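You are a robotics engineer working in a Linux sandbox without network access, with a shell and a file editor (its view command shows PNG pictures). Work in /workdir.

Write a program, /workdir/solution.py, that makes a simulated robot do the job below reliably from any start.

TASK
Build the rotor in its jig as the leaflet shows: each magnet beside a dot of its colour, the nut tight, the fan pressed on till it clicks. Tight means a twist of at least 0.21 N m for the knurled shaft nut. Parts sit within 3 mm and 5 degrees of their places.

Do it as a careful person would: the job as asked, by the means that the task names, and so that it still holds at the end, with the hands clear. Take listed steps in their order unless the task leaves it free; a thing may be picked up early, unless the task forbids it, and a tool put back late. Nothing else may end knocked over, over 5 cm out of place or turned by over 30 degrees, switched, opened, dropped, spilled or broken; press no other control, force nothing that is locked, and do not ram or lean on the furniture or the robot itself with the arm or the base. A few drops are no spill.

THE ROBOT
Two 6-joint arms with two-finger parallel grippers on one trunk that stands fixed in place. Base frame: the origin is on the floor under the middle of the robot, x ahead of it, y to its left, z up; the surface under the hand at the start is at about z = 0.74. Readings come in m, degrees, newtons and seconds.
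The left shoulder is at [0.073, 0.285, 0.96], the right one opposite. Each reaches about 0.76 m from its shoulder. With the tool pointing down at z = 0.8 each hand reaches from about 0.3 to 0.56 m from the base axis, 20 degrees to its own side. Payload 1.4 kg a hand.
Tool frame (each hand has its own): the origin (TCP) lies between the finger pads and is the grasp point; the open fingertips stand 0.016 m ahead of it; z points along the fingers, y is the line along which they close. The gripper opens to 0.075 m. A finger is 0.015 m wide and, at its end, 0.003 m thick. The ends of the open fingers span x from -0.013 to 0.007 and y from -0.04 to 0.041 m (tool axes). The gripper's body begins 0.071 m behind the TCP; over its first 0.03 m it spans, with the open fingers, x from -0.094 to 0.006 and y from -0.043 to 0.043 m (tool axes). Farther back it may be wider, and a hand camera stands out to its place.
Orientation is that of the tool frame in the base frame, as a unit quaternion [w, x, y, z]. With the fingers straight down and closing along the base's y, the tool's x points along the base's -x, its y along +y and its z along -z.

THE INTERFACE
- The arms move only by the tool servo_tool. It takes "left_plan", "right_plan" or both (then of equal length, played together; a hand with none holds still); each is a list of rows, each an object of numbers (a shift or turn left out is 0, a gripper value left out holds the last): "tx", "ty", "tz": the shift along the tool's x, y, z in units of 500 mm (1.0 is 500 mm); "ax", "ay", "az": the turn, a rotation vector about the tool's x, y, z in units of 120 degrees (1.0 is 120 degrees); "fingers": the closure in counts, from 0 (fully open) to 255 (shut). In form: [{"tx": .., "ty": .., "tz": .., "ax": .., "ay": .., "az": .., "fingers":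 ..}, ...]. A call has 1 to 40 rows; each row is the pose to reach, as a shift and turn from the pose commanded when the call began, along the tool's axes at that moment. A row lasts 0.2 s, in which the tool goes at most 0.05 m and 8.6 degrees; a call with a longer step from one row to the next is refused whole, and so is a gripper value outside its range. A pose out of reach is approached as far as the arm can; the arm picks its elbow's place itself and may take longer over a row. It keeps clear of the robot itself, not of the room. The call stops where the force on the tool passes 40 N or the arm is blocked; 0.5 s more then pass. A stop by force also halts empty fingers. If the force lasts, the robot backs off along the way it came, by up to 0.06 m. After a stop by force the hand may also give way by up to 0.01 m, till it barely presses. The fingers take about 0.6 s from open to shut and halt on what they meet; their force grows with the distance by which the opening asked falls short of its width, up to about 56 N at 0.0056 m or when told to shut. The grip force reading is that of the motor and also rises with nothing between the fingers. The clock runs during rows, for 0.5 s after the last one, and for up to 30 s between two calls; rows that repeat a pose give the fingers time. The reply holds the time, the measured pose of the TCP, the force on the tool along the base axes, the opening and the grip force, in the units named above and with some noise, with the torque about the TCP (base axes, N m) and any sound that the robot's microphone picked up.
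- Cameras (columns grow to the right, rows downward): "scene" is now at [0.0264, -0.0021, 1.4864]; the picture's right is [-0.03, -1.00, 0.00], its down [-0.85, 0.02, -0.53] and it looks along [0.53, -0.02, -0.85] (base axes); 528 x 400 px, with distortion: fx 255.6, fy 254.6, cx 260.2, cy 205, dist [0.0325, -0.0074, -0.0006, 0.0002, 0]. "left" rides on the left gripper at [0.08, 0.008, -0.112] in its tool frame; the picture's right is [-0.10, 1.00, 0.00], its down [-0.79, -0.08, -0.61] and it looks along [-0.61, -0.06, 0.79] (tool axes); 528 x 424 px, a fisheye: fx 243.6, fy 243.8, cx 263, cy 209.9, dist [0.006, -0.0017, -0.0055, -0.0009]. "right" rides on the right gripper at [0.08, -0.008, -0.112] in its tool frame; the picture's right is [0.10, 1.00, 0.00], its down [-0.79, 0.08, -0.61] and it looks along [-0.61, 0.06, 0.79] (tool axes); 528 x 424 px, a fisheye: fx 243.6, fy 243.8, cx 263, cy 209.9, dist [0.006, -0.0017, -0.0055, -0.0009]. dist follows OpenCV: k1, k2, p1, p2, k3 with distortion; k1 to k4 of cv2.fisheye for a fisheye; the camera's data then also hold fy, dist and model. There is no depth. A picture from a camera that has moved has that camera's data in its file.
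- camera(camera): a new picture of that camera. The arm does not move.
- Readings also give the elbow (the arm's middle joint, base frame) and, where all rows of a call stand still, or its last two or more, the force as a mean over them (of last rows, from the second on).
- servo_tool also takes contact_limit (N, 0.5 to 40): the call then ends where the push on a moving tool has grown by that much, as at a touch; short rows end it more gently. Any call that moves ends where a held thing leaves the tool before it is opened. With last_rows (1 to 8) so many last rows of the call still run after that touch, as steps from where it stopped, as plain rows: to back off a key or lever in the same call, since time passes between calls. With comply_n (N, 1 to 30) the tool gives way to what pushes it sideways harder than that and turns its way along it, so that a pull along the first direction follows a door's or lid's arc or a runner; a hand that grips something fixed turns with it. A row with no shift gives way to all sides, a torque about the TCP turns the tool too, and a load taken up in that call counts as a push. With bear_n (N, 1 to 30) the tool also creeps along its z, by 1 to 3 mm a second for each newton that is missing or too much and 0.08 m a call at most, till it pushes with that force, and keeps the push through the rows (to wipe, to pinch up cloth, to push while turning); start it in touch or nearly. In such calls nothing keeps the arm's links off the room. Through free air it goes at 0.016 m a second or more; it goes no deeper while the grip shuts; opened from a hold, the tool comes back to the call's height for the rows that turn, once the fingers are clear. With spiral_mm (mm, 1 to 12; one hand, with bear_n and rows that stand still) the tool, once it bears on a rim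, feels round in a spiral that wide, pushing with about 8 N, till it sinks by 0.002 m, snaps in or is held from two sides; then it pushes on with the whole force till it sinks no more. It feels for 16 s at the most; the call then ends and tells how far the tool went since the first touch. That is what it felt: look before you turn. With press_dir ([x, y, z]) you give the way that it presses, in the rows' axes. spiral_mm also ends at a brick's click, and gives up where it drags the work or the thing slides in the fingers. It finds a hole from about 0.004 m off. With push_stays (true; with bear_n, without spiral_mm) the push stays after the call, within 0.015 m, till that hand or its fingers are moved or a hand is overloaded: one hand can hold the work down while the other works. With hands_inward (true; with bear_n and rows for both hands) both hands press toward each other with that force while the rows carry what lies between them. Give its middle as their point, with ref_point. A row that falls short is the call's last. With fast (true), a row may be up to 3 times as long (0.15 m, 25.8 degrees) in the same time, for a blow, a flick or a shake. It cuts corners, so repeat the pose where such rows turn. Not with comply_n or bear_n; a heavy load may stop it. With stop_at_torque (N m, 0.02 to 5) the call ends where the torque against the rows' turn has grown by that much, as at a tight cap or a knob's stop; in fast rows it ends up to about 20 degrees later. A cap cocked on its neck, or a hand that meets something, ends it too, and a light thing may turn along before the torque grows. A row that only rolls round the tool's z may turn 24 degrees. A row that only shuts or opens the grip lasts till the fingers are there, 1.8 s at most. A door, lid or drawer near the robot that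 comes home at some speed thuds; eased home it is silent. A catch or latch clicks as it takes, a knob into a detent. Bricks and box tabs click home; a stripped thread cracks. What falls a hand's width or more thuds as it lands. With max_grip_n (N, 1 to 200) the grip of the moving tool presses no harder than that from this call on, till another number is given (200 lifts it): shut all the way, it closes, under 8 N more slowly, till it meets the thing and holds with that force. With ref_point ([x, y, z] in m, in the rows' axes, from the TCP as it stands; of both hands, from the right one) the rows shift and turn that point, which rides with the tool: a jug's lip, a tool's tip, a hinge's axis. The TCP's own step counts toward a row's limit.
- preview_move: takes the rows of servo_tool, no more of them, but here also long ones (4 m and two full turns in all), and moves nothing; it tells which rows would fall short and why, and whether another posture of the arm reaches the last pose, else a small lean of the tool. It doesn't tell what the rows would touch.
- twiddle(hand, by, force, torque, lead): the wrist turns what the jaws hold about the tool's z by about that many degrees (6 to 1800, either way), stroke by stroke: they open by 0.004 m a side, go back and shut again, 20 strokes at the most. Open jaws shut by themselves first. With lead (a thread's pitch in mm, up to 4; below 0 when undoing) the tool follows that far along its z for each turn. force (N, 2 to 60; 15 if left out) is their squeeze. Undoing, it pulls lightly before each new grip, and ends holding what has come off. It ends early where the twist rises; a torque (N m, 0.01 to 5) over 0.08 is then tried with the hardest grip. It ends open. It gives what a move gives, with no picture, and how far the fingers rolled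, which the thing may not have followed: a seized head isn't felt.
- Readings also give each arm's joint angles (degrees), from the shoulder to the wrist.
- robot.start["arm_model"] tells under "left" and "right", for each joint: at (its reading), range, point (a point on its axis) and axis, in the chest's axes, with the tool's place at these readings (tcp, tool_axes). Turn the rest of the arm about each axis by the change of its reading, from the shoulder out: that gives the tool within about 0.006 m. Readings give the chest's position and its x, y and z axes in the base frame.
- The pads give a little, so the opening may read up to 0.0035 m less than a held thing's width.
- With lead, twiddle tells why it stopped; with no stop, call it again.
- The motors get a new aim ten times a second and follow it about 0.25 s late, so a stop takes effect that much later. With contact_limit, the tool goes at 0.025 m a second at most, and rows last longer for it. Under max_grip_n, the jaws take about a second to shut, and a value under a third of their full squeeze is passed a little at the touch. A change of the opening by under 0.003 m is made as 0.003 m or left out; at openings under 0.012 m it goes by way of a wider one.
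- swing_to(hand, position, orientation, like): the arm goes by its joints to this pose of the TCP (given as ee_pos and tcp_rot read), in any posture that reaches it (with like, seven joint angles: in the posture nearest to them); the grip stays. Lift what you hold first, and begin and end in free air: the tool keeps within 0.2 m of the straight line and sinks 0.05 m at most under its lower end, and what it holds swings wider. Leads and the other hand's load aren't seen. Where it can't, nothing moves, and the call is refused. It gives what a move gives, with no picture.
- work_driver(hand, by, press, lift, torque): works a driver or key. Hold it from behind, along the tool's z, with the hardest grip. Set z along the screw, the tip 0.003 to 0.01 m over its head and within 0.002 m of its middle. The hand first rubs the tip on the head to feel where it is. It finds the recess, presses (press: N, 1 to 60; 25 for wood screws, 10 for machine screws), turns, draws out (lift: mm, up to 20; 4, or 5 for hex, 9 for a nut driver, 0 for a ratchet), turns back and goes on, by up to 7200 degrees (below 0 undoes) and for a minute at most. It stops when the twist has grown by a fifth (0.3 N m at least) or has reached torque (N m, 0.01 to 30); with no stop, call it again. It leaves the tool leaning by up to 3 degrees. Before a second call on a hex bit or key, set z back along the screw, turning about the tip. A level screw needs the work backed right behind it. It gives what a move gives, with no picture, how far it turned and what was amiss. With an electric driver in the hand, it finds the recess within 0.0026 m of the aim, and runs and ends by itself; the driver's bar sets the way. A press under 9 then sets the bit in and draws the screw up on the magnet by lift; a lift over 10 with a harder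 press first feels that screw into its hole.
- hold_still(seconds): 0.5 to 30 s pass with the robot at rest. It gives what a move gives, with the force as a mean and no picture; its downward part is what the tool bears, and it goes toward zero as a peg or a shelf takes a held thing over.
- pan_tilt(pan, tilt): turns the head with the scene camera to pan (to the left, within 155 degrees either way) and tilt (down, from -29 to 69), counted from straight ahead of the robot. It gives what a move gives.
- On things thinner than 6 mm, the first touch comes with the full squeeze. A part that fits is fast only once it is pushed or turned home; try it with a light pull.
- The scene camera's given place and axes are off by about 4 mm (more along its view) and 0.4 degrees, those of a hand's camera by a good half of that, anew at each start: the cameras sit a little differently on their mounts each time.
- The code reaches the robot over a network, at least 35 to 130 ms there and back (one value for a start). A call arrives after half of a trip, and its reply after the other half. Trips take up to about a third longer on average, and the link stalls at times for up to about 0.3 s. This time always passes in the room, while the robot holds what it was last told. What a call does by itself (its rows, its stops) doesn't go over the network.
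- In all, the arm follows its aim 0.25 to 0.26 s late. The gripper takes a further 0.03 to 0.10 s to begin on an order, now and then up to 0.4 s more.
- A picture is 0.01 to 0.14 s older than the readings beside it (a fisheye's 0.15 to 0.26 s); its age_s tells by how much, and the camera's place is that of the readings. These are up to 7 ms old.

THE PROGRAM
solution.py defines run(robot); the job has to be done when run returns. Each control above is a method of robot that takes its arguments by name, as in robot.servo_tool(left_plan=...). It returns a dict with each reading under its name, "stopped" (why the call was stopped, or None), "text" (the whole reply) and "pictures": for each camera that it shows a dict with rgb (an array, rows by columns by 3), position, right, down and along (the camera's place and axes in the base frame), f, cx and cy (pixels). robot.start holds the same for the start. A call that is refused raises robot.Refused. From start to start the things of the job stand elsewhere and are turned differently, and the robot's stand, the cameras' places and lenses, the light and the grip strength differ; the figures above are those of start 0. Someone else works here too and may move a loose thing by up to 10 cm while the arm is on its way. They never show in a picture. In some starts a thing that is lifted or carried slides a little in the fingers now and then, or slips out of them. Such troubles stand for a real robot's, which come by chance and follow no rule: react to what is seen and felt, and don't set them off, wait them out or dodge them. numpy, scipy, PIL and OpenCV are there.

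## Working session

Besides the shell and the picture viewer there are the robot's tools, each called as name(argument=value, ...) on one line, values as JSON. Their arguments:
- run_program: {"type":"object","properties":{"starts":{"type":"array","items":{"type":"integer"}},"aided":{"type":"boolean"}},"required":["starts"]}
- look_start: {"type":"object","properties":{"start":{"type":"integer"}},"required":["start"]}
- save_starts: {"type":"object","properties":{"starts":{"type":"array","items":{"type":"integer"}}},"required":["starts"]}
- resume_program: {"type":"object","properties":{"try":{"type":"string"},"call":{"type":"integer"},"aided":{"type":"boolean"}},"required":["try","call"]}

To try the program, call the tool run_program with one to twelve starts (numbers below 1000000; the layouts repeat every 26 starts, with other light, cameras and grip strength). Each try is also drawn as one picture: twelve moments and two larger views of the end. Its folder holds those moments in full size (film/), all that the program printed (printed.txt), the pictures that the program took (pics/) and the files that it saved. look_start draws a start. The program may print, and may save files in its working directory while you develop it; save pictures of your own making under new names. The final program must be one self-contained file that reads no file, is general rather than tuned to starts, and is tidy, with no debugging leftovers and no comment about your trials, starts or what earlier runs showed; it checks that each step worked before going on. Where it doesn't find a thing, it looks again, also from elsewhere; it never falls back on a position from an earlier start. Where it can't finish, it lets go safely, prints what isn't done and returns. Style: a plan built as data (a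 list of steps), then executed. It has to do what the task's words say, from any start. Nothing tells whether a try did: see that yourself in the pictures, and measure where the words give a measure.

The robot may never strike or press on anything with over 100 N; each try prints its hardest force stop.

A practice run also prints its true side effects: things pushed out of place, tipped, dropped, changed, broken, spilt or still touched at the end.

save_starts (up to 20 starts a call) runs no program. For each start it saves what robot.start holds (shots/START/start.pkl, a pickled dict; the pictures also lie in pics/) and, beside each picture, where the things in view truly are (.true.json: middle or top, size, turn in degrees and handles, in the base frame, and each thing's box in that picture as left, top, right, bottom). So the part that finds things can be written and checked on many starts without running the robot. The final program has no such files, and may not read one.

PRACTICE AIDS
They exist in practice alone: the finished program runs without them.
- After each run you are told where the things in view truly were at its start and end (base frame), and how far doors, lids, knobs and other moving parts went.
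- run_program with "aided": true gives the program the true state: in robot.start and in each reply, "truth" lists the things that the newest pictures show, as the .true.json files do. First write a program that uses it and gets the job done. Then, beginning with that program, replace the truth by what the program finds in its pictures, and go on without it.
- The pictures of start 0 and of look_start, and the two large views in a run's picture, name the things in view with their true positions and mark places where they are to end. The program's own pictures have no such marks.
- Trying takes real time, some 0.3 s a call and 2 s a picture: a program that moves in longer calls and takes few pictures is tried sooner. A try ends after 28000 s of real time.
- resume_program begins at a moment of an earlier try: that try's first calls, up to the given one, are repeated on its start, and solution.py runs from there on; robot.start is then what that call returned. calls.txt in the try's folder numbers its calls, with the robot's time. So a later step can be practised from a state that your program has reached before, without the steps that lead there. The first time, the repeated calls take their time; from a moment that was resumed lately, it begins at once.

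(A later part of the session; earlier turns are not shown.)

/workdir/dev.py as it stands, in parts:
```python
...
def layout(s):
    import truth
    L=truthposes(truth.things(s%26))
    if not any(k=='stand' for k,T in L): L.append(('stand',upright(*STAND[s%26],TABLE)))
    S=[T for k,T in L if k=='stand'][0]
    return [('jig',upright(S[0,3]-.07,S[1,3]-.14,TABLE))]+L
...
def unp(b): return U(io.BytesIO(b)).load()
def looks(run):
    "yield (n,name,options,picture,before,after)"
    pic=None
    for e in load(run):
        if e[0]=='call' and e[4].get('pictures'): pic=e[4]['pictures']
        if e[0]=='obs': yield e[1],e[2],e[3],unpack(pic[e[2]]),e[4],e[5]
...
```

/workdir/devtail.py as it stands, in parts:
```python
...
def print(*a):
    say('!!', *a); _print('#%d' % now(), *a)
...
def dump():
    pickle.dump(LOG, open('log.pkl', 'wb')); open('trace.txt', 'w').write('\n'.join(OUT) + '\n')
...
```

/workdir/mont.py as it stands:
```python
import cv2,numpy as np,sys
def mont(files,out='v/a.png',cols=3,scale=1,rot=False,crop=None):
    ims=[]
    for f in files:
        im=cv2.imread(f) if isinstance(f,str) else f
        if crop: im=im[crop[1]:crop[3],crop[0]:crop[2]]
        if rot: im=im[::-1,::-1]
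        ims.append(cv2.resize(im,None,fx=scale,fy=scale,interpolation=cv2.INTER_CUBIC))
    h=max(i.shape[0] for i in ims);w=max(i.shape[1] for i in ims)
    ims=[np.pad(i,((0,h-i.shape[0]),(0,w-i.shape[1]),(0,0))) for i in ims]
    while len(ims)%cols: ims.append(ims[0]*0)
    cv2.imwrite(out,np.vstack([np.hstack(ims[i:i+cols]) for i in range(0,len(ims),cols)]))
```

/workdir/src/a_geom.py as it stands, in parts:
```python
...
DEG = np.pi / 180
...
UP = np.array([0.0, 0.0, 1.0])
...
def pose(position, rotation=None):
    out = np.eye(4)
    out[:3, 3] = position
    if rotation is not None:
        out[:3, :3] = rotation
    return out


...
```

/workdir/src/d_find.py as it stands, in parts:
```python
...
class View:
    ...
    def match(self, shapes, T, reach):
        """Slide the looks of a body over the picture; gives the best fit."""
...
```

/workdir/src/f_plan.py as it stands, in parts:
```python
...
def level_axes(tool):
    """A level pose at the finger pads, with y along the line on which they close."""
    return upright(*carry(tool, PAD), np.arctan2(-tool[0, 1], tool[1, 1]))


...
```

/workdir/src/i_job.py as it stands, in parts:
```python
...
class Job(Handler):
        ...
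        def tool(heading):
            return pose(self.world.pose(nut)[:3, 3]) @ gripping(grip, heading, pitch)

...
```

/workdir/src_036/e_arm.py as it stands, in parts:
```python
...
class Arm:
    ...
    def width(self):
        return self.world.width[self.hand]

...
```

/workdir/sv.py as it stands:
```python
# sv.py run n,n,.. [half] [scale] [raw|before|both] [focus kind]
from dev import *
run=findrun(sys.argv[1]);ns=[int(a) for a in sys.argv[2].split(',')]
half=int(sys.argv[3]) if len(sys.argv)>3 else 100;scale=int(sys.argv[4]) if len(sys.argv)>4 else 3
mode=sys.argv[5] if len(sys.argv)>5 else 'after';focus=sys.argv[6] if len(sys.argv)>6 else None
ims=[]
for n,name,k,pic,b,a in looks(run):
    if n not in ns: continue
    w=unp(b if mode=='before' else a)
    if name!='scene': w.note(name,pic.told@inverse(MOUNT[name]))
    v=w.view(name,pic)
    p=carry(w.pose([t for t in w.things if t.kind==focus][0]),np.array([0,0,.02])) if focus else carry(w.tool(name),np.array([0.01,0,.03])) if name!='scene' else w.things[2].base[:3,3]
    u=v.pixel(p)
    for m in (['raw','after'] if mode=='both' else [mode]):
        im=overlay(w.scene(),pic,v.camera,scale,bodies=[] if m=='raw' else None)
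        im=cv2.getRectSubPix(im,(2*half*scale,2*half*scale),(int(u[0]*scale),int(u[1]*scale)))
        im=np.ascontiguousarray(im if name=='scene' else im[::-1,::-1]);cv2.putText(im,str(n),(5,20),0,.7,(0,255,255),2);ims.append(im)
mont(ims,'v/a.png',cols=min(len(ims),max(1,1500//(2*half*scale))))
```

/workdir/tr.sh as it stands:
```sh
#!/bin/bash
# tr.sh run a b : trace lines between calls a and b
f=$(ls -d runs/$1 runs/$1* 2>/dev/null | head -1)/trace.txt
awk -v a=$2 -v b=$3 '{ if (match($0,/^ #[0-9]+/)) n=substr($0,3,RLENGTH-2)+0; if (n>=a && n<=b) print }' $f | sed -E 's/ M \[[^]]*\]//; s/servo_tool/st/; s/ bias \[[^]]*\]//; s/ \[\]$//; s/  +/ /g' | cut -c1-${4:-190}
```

View /workdir/v/a.png

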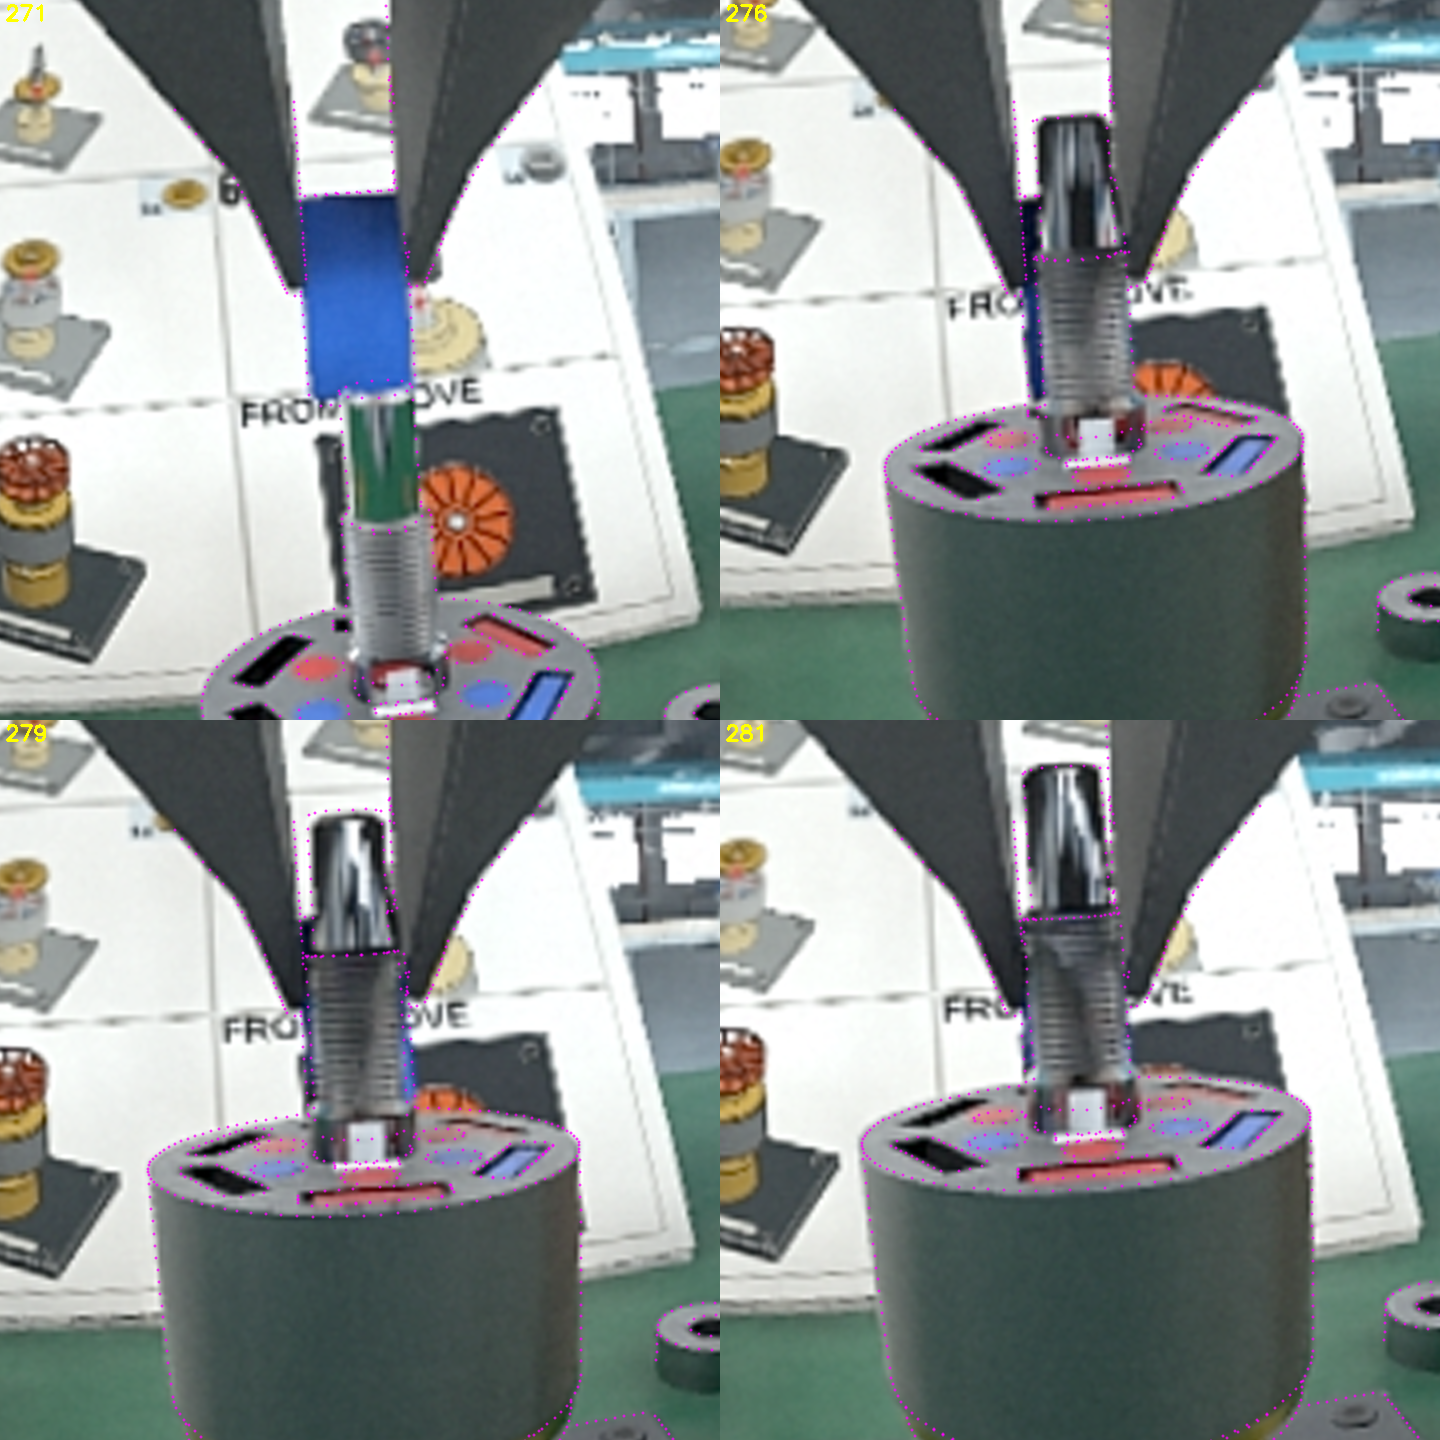

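```bash
cd /workdir && python3 sv.py 037_start7 259,261,266,271 45 8 after blue; cp v/a.png v/b.png; python3 sv.py 037_start7 259,261,266,271 120 3 after; ./tr.sh 037_start7 254 272
```

```text
 #256 st l 200 F [-1.0, -1.2, -0.5] w 28.3 g 0.0
 #259 look l [-3.2 0.2 -2.8] ho90 ji65 fa72 nu66 ro57 bl85 re76 bl88
 #260 settle 1 [-1.4 1.2 -3.2]
 #261 look l [-0.5 0.9 -1.9] ho83 ji75 nu71 ro60 bl86 re97 bl92
 #265 settle 4 [1. 0.6 0.7]
 #266 look l [-0.1 1.7 -2. ] ho81 ji76 nu66 ro63 bl84 re84 bl87
 #266 settle 0 [ 1.9 -1.4 3.2]
 #267 st l 50 F [1.5, -2.7, -1.3] w 14.9 g 50.5
attached blue (473.0 -111.3 5.0) tilt 0.4,-0.4 yaw 18.1 TRUE (468 -111 5) tilt 1 yaw 18
 #271 look l [ 1.5 -1. 3.2] ji73 st94 fa89 nu94 ro71 bl91 held blue [ 0.2 0.3 1. 0.2 0. -0. ]
```

View /workdir/v/a.png

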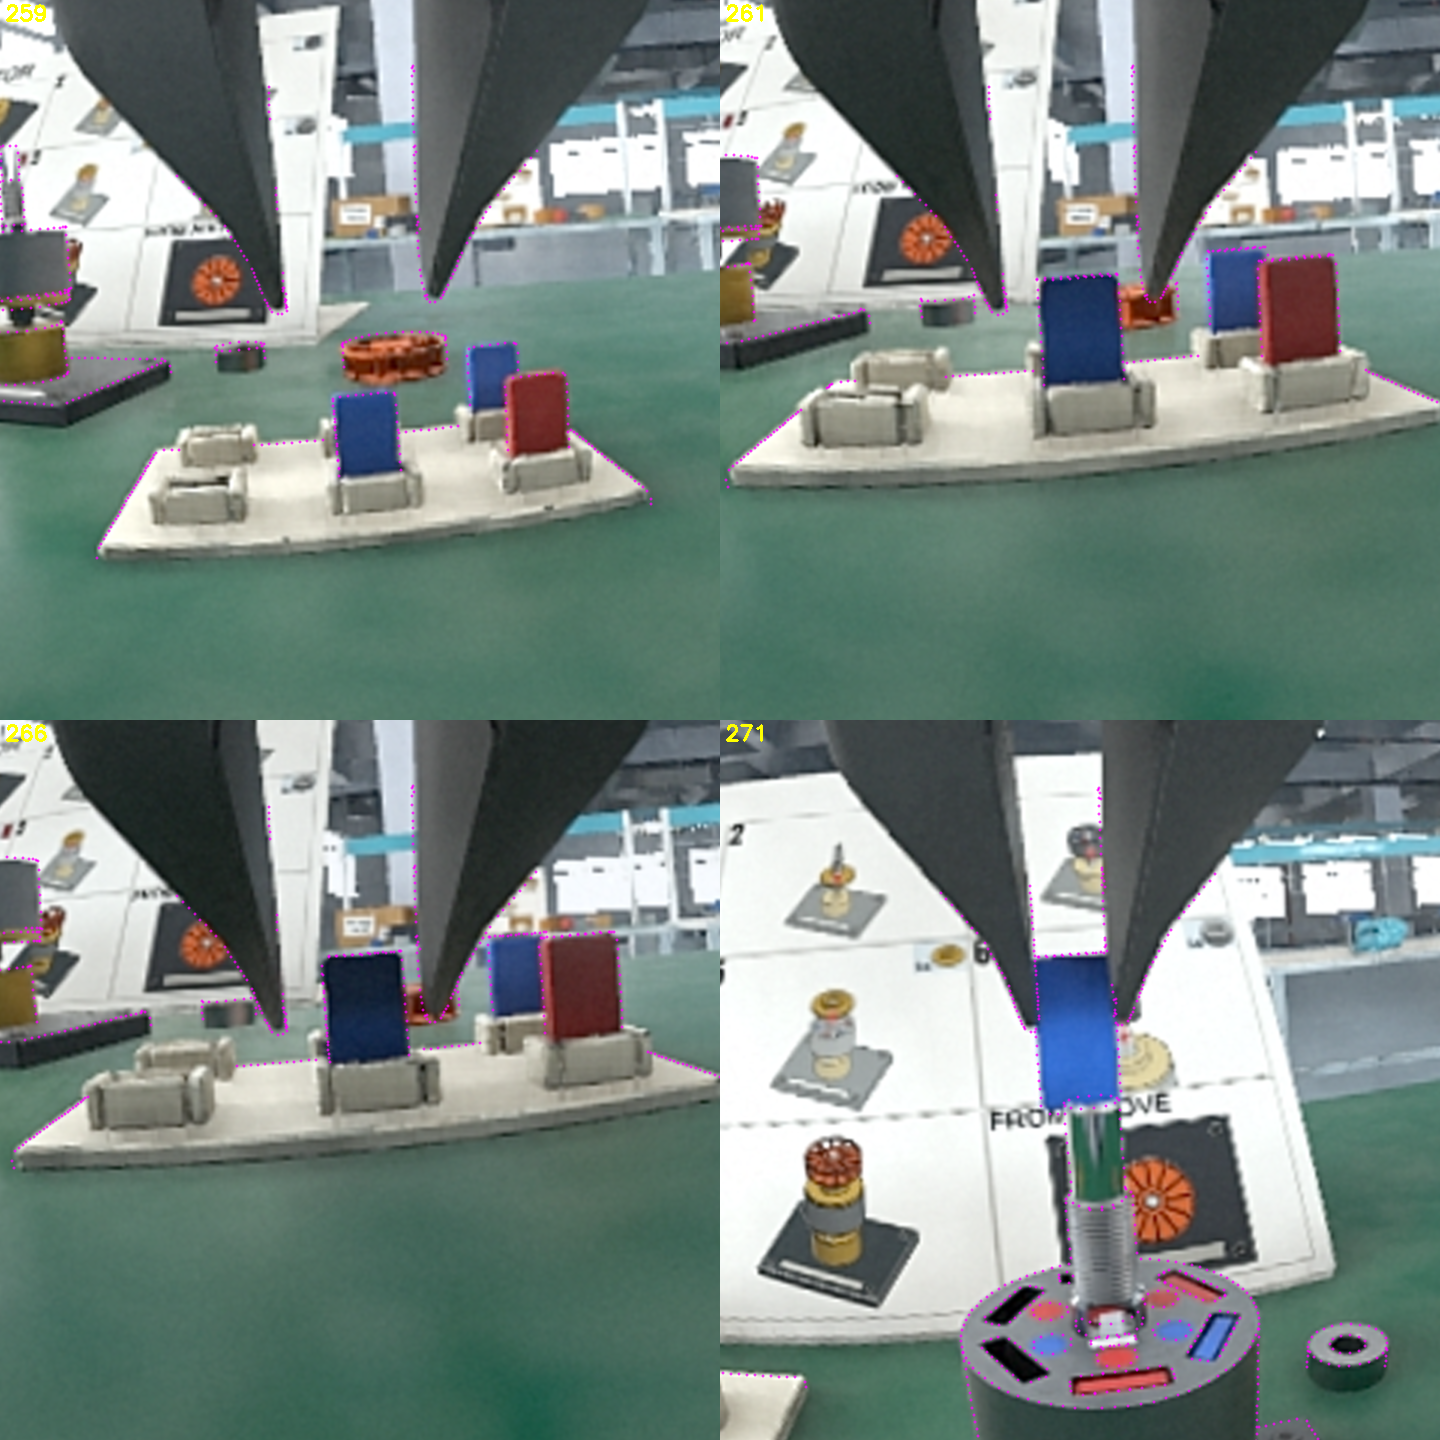

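```bash
cd /workdir && cat > t45.py <<'EOF'
# t45 prefix: at first pushes of magnets, true minus estimated offset from the slot, along the heading, by pitch
from dev import *
import re
rows=[]
for run in sorted(glob.glob('runs/%s*'%sys.argv[1])):
    L=open(run+'/trace.txt').read().split('\n');ev=[];n=0;slot=None
    for i,l in enumerate(L):
        m=re.match(r' #(\d+) look',l)
        if m: n=int(m[1])
        m=re.match(r'==== step (\d+)',l)
        if m: slot=int(m[1])-3
        m=re.match(r'   feel (\d+).0 \((.*?)\) -> \[(.*?)\].*TRUE \((.*?)\)',l)
        if m and 0<=slot<6 and m[1] in('83','78'):
            ev.append((n,slot,m[1],m[2],np.array(m[3].split(),float),np.array(m[4].split(),float)))
    J=layout(int(run.split('start')[1]))[0][1][:3,3]*1e3
    O={n:(name,a) for n,name,k,pic,b,a in looks(run[5:]) if any(e[0]==n for e in ev)}
    for n,slot,h,d,est,true in ev:
        name,a=O[n];w=unp(a);t=[t for t in w.things if t.hand][0];R=w.pose([t for t in w.things if t.kind=='rotor'][0])@pose(UP*.087);tool=w.tool(name);A=level_axes(tool)[:3,:3]
        e=((true+[.5,.5,0]*(true>0)-[0,.5,0]*(true<0)-J*[1,1,0])-((w.pose(t)[:3,3]-R[:3,3])*1e3+[0,0,87]))@A
        rows.append((run[5:],n,slot,h,d,'edge' if w.width[name]>.01 else 'face',np.arccos(-tool[2,2])/DEG,e,est,np.sign(A[:,0]@tool[:3,2])))
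pickle.dump(rows,open('errs.pkl','wb'))
for g in('edge','face'):
  for lo,hi in((0,25),(25,35),(35,42),(42,48),(48,90)):
    a=np.array([r[7]*[r[9],r[9],1] for r in rows if r[5]==g and lo<=r[6]<hi and r[3]=='83'])
    if len(a): print(g,lo,hi,len(a),'mean',a.mean(0).round(1),'sd',a.std(0).round(1),'max',abs(a).max(0).round(1))
for r in rows:
    if r[3]=='83' and np.hypot(*r[7][:2])>2.2: print(r[:6],'%.0f'%r[6],r[7].round(1),r[8])
EOF
python3 t45.py 037; python3 t45.py 036; python3 t38.py 037
```

```text
edge 0 25 8 mean [1.1 0.2 0.3] sd [0.5 0.4 0.7] max [2.1 0.7 1.4]
edge 25 35 55 mean [3.1 2.5 0.3] sd [11.2 11.7  0.6] max [49.9 51.3  1.9]
edge 35 42 17 mean [3.3 2.9 0.5] sd [16.8 17.   0.6] max [68.2 68.4  1.6]
edge 42 48 2 mean [ 1.5  0.3 -0. ] sd [0.7 0.  0.4] max [2.2 0.3 0.5]
edge 48 90 2 mean [2.7 0.2 0.4] sd [2.5 0.  0.4] max [5.2 0.2 0.7]
face 25 35 10 mean [ 0.2 -0.3 -0.7] sd [0.6 0.8 0.3] max [1.4 1.3 1.2]
face 35 42 14 mean [ 2.2  4.9 -0.7] sd [ 4.6 17.6  0.5] max [18.7 68.3  2.1]
face 42 48 3 mean [24.5  6.3 -0.7] sd [32.2  8.8  0. ] max [69.9 18.8  0.8]
face 48 90 1 mean [ 1.9 -1.4  0.3] sd [0. 0. 0.] max [1.9 1.4 0.3]
('037_start12', 127, 0, '83', '-1.3, 0, 0', 'edge') 29 [ 2.1  1.1 -0.7] [-0.9  0.4 81.6]
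('037_start14', 135, 0, '83', '-1.3, 0, 0', 'edge') 33 [49.4 50.9  1.1] [ 0.3  0.9 85.8]
('037_start14', 172, 1, '83', '-1.3, 0, 0', 'edge') 36 [ 68.2 -19.4   1. ] [ 0.9  0.2 85.1]
('037_start14', 210, 2, '83', '-1.3, 0, 0', 'edge') 38 [-18.5  68.4   0.5] [-0.5  0.3 85.8]
('037_start14', 249, 3, '83', '-1.3, 0, 0', 'edge') 34 [49.7 50.7  1.6] [-1.6  0.8 85.7]
('037_start14', 256, 3, '83', '-1.3, 0, 0', 'edge') 33 [49.9 51.3  0.8] [ 0.2 -0.7 86.2]
('037_start14', 309, 4, '83', '-1.3, 0, 0', 'face') 37 [18.7 68.3 -1. ] [-1.2  0.6 82.9]
('037_start14', 343, 5, '83', '-1.3, 0, 0', 'face') 42 [69.9 18.8 -0.8] [-1.1 -0.3 82.7]
('037_start2', 466, 4, '83', '-1.3, 0, 0', 'face') 35 [ 2.1  0.7 -2.1] [-1.7  1.5 83.1]
('037_start6', 215, 2, '83', '-1.3, 0, 0', 'edge') 45 [ 2.2  0.3 -0.5] [-1.   1.3 83.5]
('037_start7', 238, 2, '83', '-1.3, 0, 0', 'face') 50 [ 1.9 -1.4  0.3] [-0.9  0.9 87.2]
('037_start7', 279, 3, '83', '-1.3, 0, 0', 'edge') 53 [5.2 0.2 0.7] [ 0.7 -1.2 86.5]
edge 0 25 1 mean [ 1.8 -0.4 -0.5] sd [0. 0. 0.] max [1.8 0.4 0.5]
edge 25 35 25 mean [ 7.6  5.7 -0.1] sd [16.8 15.9  0.6] max [53.8 49.2  1.7]
edge 35 42 9 mean [ 1.4 -0.  -0.1] sd [0.7 0.5 0.5] max [3.  1.1 0.9]
edge 42 48 12 mean [ 3.2 -0.  -0.2] sd [1.  0.6 1.5] max [4.3 1.2 4.6]
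edge 48 90 12 mean [ 3.4  0.1 -0.4] sd [1.  0.3 0.8] max [4.4 0.6 1.7]
face 25 35 3 mean [ 0.6 -0.5 -0. ] sd [0.5 0.6 0.4] max [1.3 1.2 0.5]
face 35 42 52 mean [ 7.7  3.3 -0.8] sd [16.1 13.6  1.3] max [71.6 68.3  3.6]
face 42 48 19 mean [ 4.2  0.5 -1.6] sd [3.  0.7 1.6] max [12.6  2.   6.1]
face 48 90 17 mean [ 5.8  0.4 -0.6] sd [3.7 0.4 2.2] max [14.4  1.5  6.2]
('036_start1', 221, 3, '83', '0, 0, 0', 'edge') 29 [ 2.2 -0.5  0.4] [-1.3 -0.5 81.7]
('036_start1', 252, 4, '83', '0, 0, 0', 'edge') 30 [ 2.2 -1.   0.2] [ 1.1  1.  86.2]
('036_start1', 261, 4, '83', '0, 0, 0', 'edge') 30 [ 3.5 -1.  -0.5] [ 2.1  1.2 87.1]
('036_start1', 289, 4, '83', '1.3, 0, 0', 'edge') 43 [ 3.7 -0.5  1.5] [ 1.8  0.8 85. ]
('036_start1', 302, 4, '83', '0, 1.2, 4', 'edge') 43 [ 4.  -0.7  1.2] [ 1.   1.7 85.4]
('036_start1', 320, 4, '83', '0, -1.2, -4', 'edge') 46 [ 2.  -1.1 -4.6] [ 3.5 -1.7 88.7]
('036_start10', 158, 0, '83', '0, 0, 0', 'edge') 32 [53.2 48.6 -0.6] [ 2.8  1.6 87.5]
('036_start10', 163, 0, '83', '0, 0, 0', 'edge') 30 [53.8 49.2 -0.2] [-1.   0.5 81. ]
('036_start10', 202, 1, '83', '0, 0, 0', 'face') 37 [21.3 67.9  0.1] [-0.1  0.8 81.8]
('036_start10', 240, 2, '83', '0, 0, 0', 'face') 40 [70.  16.6  0. ] [-0.2  0.7 83. ]
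('036_start10', 284, 3, '83', '0, 0, 0', 'edge') 34 [52.3 48.   0.4] [-1.1  0.5 81.7]
('036_start10', 327, 4, '83', '0, 0, 0', 'face') 37 [22.2 68.3 -1.9] [-0.4  0.3 83.9]
('036_start10', 376, 5, '83', '0, 0, 0', 'face') 40 [71.6 17.   0.1] [ 0.1 -2.1 87. ]
('036_start10', 388, 5, '83', '0, 0, 0', 'face') 40 [70.6 18.1 -0.6] [ 0.3  1.1 82.5]
('036_start11', 149, 0, '83', '0, 0, 0', 'edge') 28 [ 2.3  0.5 -1. ] [-1.   0.4 83.9]
('036_start11', 250, 2, '83', '0, 0, 0', 'face') 37 [ 2.3 -0.1 -0.9] [ 0.1  1.1 80. ]
('036_start11', 300, 3, '83', '0, 0, 0', 'face') 47 [ 9.9  2.  -5.4] [ 0.2  0.5 90.8]
('036_start11', 314, 3, '83', '0, 0, 0', 'face') 47 [12.6  1.3 -6.1] [ 1.4 -1.3 92.6]
('036_start11', 337, 3, '83', '-1.3, 0, 0', 'face') 50 [13.8  1.1 -6.2] [ 1.9 -1.5 92.7]
('036_start11', 351, 3, '83', '1.3, 0, 0', 'face') 53 [14.4  1.5 -5.8] [ 2.5 -2.5 92.4]
('036_start11', 466, 3, '83', '0, 0, 0', 'edge') 47 [ 1.9  1.2 -0.5] [-1.1 -0.3 83.3]
('036_start18', 220, 1, '83', '0, 0, 0', 'edge') 51 [ 2.8 -0.2 -0.8] [-0.7 -0.5 86.7]
('036_start18', 253, 1, '83', '-1.3, 0, 0', 'edge') 49 [ 3.9  0.  -0.2] [-0.9  0.6 87. ]
('036_start18', 264, 1, '83', '1.3, 0, 0', 'edge') 50 [ 3.6  0.2 -1.7] [ 6.6 -0.4 88.7]
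('036_start18', 277, 1, '83', '0, 1.2, 4', 'edge') 52 [ 4.2  0.6 -0.6] [ 3.8 -1.2 87.6]
('036_start18', 285, 1, '83', '0, -1.2, -4', 'edge') 52 [4.4 0.2 0.4] [ 3.7 -2.3 87.4]
('036_start18', 298, 1, '83', '-2.8, 0, 0', 'edge') 51 [ 4.1  0.1 -0.1] [-1.9 -0.2 87. ]
('036_start18', 306, 1, '83', '2.8, 0, 0', 'edge') 51 [ 3.6 -0.3 -0.8] [ 6.2 -1.3 87.7]
('036_start18', 333, 1, '83', '0, 0, -9', 'edge') 54 [ 4.1  0.4 -1.5] [ 3.6 -1.4 88.3]
('036_start18', 388, 1, '83', '0, 0, 0', 'face') 50 [3.1 0.7 0.7] [ 0.2  0.4 85.4]
('036_start18', 397, 1, '83', '0, 0, 0', 'face') 50 [3.3 0.5 0.9] [ 1.9 -1.8 86.3]
('036_start18', 405, 1, '83', '-1.3, 0, 0', 'face') 51 [4.1 0.2 1.5] [-0.2  1.5 84.5]
('036_start18', 414, 1, '83', '1.3, 0, 0', 'face') 51 [3.3 0.4 1.1] [-0.9 -2.6 85.9]
('036_start18', 426, 1, '83', '0, 1.2, 4', 'face') 51 [3.9 1.1 0.9] [ 2.2 -1.  86.1]
('036_start18', 436, 1, '83', '0, -1.2, -4', 'face') 52 [4.5 0.6 1.1] [ 0.5 -1.5 85.9]
('036_start18', 447, 1, '83', '-2.8, 0, 0', 'face') 53 [ 5.6  0.3 -0.3] [-0.5  1.5 86.2]
('036_start18', 456, 1, '83', '2.8, 0, 0', 'face') 55 [ 7.   0.5 -0.5] [ 0.3 -4.2 86.7]
('036_start18', 467, 1, '83', '0, 0, 9', 'face') 56 [ 8.4 -0.3 -0.3] [ 0.1 -1.3 86.4]
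('036_start18', 477, 1, '83', '0, 0, -9', 'face') 57 [ 8.3  0.1 -0.3] [ 0.3 -2.  86.4]
('036_start19', 220, 1, '83', '0, 0, 0', 'face') 41 [ 3.6 -0.1  0.3] [ 0.  -2.8 86.8]
('036_start19', 230, 1, '83', '0, 0, 0', 'face') 41 [ 3.4 -1.1 -1.1] [-0.4 -4.6 87.3]
('036_start19', 238, 1, '83', '-1.3, 0, 0', 'face') 40 [ 3.1 -0.4 -1.1] [ 0.3  1.4 86. ]
('036_start19', 369, 4, '83', '0, 0, 0', 'face') 40 [ 2.5 -0.1 -0.8] [ 0.2  1.6 83.8]
('036_start2', 273, 1, '83', '0, 0, 0', 'face') 38 [ 4.2  0.7 -0. ] [ 0.5 -1.1 87.2]
('036_start2', 281, 1, '83', '0, 0, 0', 'face') 38 [ 4.4 -0.7 -1.4] [-0.9 -3.8 87.8]
('036_start2', 289, 1, '83', '-1.3, 0, 0', 'face') 37 [ 2.9  0.6 -1.2] [ 0.3  2.2 84.2]
('036_start2', 330, 2, '83', '0, 0, 0', 'face') 39 [ 3.1 -0.7 -1.2] [ 0.4 -0.3 87.6]
('036_start2', 340, 2, '83', '0, 0, 0', 'face') 38 [ 3.8 -1.6 -1.5] [ 0.8 -0.4 87.9]
('036_start2', 356, 2, '83', '-1.3, 0, 0', 'face') 39 [ 4.2 -0.9 -1.5] [ 0.6  0.9 87.8]
('036_start2', 367, 2, '83', '1.3, 0, 0', 'face') 39 [ 4.7 -0.7 -1.7] [ 0.6 -2.2 88. ]
('036_start2', 388, 2, '83', '0, 1.2, 4', 'face') 39 [ 4.  -1.4 -1.5] [ 1.6  0.3 88.7]
('036_start2', 401, 2, '83', '0, -1.2, -4', 'face') 40 [ 4.8 -1.  -2.5] [-1.4 -0.5 88.8]
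('036_start2', 410, 2, '83', '-2.8, 0, 0', 'face') 40 [ 5.5 -0.8 -2.2] [ 0.3  2.5 88.4]
('036_start2', 420, 2, '83', '2.8, 0, 0', 'face') 41 [ 5.8 -1.5 -2.5] [ 0.4 -3.9 88.8]
('036_start2', 432, 2, '83', '0, 0, 9', 'face') 42 [ 5.7 -1.1 -2.2] [-0.2 -0.6 88.4]
('036_start2', 444, 2, '83', '0, 0, -9', 'face') 42 [ 7.3 -0.7 -2.9] [ 0.4 -0.9 89.1]
('036_start2', 584, 4, '83', '0, 0, 0', 'face') 37 [2.8 0.5 3.6] [ 1.8  0.8 83.4]
('036_start2', 594, 4, '83', '0, 0, 0', 'face') 38 [3.1 0.1 3.4] [-0.4  0.1 84.6]
('036_start2', 606, 4, '83', '-1.3, 0, 0', 'face') 38 [ 2.9 -0.   3.4] [ 0.7  0.8 84.6]
('036_start2', 652, 5, '83', '0, 0, 0', 'face') 38 [ 3.6  0.4 -0.9] [ 0.9 -1.2 87.9]
('036_start2', 662, 5, '83', '0, 0, 0', 'face') 38 [ 4.2 -1.  -2.1] [ 1.7 -1.2 88.2]
('036_start2', 676, 5, '83', '-1.3, 0, 0', 'face') 38 [ 3.7 -0.5 -1.7] [ 0.1  2.6 84.5]
('036_start4', 154, 0, '83', '0, 0, 0', 'edge') 32 [ 2.6 -0.1 -0.6] [-1.4 -0.1 83.5]
('036_start4', 334, 4, '83', '0, 0, 0', 'face') 46 [ 2.4  1.  -0.2] [-0.5 -3.5 87.3]
('036_start5', 243, 2, '83', '0, 0, 0', 'face') 38 [ 2.8 -1.6 -1. ] [ 1.2 -3.1 88.2]
('036_start5', 249, 2, '83', '-1.3, 0, 0', 'face') 39 [ 3.2 -1.2 -1.9] [-1.  -3.9 88. ]
('036_start5', 257, 2, '83', '1.3, 0, 0', 'face') 39 [ 3.8 -1.5 -1.1] [ 0.4 -5.  88.4]
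('036_start5', 268, 2, '83', '0, 1.2, 4', 'face') 40 [ 3.3 -1.5 -2.3] [ 0.6 -4.3 88.5]
('036_start5', 283, 2, '83', '0, -1.2, -4', 'face') 40 [ 4.8 -1.2 -2.1] [-1.8 -3.5 89.3]
('036_start5', 294, 2, '83', '-2.8, 0, 0', 'face') 39 [ 5.6 -0.6 -2.5] [-0.   4.  83.4]
('036_start6', 251, 3, '83', '0, 0, 0', 'edge') 43 [ 3.8  0.2 -0.2] [ 3.  -1.6 86.9]
('036_start6', 264, 3, '83', '0, 0, 0', 'edge') 43 [ 3.9 -0.2  0.7] [ 2.  -0.1 86.8]
('036_start6', 273, 3, '83', '-1.3, 0, 0', 'edge') 43 [ 4.3 -0.   0.6] [ 1.5 -0.2 87. ]
('036_start6', 283, 3, '83', '1.3, 0, 0', 'edge') 44 [2.9 0.4 0.2] [ 3.9 -1.6 87.2]
('036_start6', 297, 3, '83', '0, 1.2, 4', 'edge') 44 [ 3.7  0.2 -0.4] [ 1.1  0.3 86.9]
('036_start6', 308, 3, '83', '0, -1.2, -4', 'edge') 43 [3.4 0.6 0. ] [ 1.4 -0.7 87.2]
('036_start6', 322, 3, '83', '-2.8, 0, 0', 'edge') 43 [ 3.7 -0.1 -0.5] [-2.9 -0.2 85.8]
('036_start6', 388, 4, '83', '-1.3, 0, 0', 'face') 41 [ 2.1  0.7 -0.7] [-1.2 -1.3 87.9]
('036_start6', 404, 4, '83', '1.3, 0, 0', 'face') 41 [ 2.9  0.8 -0.6] [-0.8 -4.8 87.8]
('036_start6', 412, 4, '83', '0, 1.2, 4', 'face') 41 [ 2.5  1.2 -0.9] [ 3.9 -4.3 88.3]
('036_start6', 422, 4, '83', '0, -1.2, -4', 'face') 41 [ 2.5  0.7 -0.9] [ 0.2 -2.2 87.9]
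('036_start6', 431, 4, '83', '-2.8, 0, 0', 'face') 41 [ 3.1  0.1 -1.6] [-0.1  1.5 87.5]
('036_start6', 438, 4, '83', '2.8, 0, 0', 'face') 42 [ 3.4  0.6 -1.3] [-0.2 -6.1 88.5]
('036_start6', 449, 4, '83', '0, 0, 9', 'face') 43 [ 3.6  0.5 -2.3] [ 0.1 -3.1 88.5]
('036_start6', 461, 4, '83', '0, 0, -9', 'face') 44 [ 3.9  1.2 -2.3] [-0.6 -4.2 88.5]
('036_start6', 533, 4, '83', '0, 0, 0', 'edge') 51 [2.7 0.  0.8] [ 3.7 -1.4 86.6]
('036_start6', 547, 4, '83', '0, 0, 0', 'edge') 52 [ 3.6  0.1 -0.2] [ 4.4 -0.5 86.7]
('036_start6', 567, 4, '83', '-1.3, 0, 0', 'edge') 51 [ 3.3 -0.4 -0.4] [-2.5 -0.2 83.4]
('036_start6', 611, 5, '83', '0, 0, 0', 'face') 43 [ 2.7  0.1 -0.2] [ 0.2 -3.1 87.4]
('036_start6', 617, 5, '83', '0, 0, 0', 'face') 43 [ 3.3 -0.  -0.3] [ 0.8 -3.8 87.5]
('036_start6', 623, 5, '83', '-1.3, 0, 0', 'face') 43 [ 3.4  0.8 -0.5] [ 0.5 -2.7 87.7]
('036_start6', 635, 5, '83', '1.3, 0, 0', 'face') 44 [ 3.7  0.3 -0.6] [ 0.2 -4.  87.8]
('036_start6', 645, 5, '83', '0, 1.2, 4', 'face') 45 [ 3.5  0.4 -1.8] [ 0.2 -0.7 88. ]
('036_start6', 658, 5, '83', '0, -1.2, -4', 'face') 46 [ 4.3  0.2 -1.5] [-1.1 -2.1 88.7]
('036_start6', 671, 5, '83', '-2.8, 0, 0', 'face') 46 [ 5.2  1.  -1.7] [-0.1  1.2 87.9]
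('036_start6', 687, 5, '83', '2.8, 0, 0', 'face') 47 [ 6.2 -0.1 -2.1] [ 0.6 -3.9 88.5]
('036_start6', 699, 5, '83', '0, 0, 9', 'face') 49 [ 6.5 -0.3 -2.1] [ 0.  -0.4 88.3]
('036_start6', 714, 5, '83', '0, 0, -9', 'face') 50 [ 6.8  0.1 -2.3] [ 0.  -1.6 88.6]
('036_start7', 131, 0, '83', '0, 0, 0', 'edge') 36 [ 3.   0.5 -0.9] [-1.8  0.2 83.7]
('036_start7', 217, 2, '83', '0, 0, 0', 'face') 50 [2.5 0.1 0.7] [ 0.6  1.1 82.4]
edge True 42 median [-1.2  0.   3.6 -0.2 -0.2 -2.5  0. ] p10 [-1.9 -1.1  2.4 -1.4 -0.6 -4.3 -0.2] p90 [-0.2  0.7  5.1  0.7  0.4 -0.5  0.2]
edge False 42 median [-1.6  0.1  4.1 -2.4  0.3 -0.6  0. ] p10 [-3.4 -0.9  2.7 -4.3 -1.3 -1.2 -0.2] p90 [-0.3  0.9  5.1 -0.9  1.8 -0.3  0.2]
face True 28 median [-1.6 -0.3  3.9 -0.6 -0.1 -3.8 -0. ] p10 [-2.4 -0.9  2.5 -1.5 -0.4 -4.8 -0.1] p90 [-0.6  0.9  4.9  0.1  0.5  0.   0.2]
numpy/_core/fromnumeric.py:3860: RuntimeWarning: Mean of empty slice.
  return _methods._mean(a, axis=axis, dtype=dtype,
numpy/_core/_methods.py:144: RuntimeWarning: invalid value encountered in scalar divide
  ret = ret.dtype.type(ret / rcount)
Traceback (most recent call last):
  File "/workdir/t38.py", line 28, in <module>
    print(g,ok,len(r),'median',np.median(a,0).round(1),'p10',np.percentile(a,10,0).round(1),'p90',np.percentile(a,90,0).round(1))
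                                                             ~~~~~~~~~~~~~^^^^^^^^
IndexError: index -1 is out of bounds for axis 0 with size 0
```

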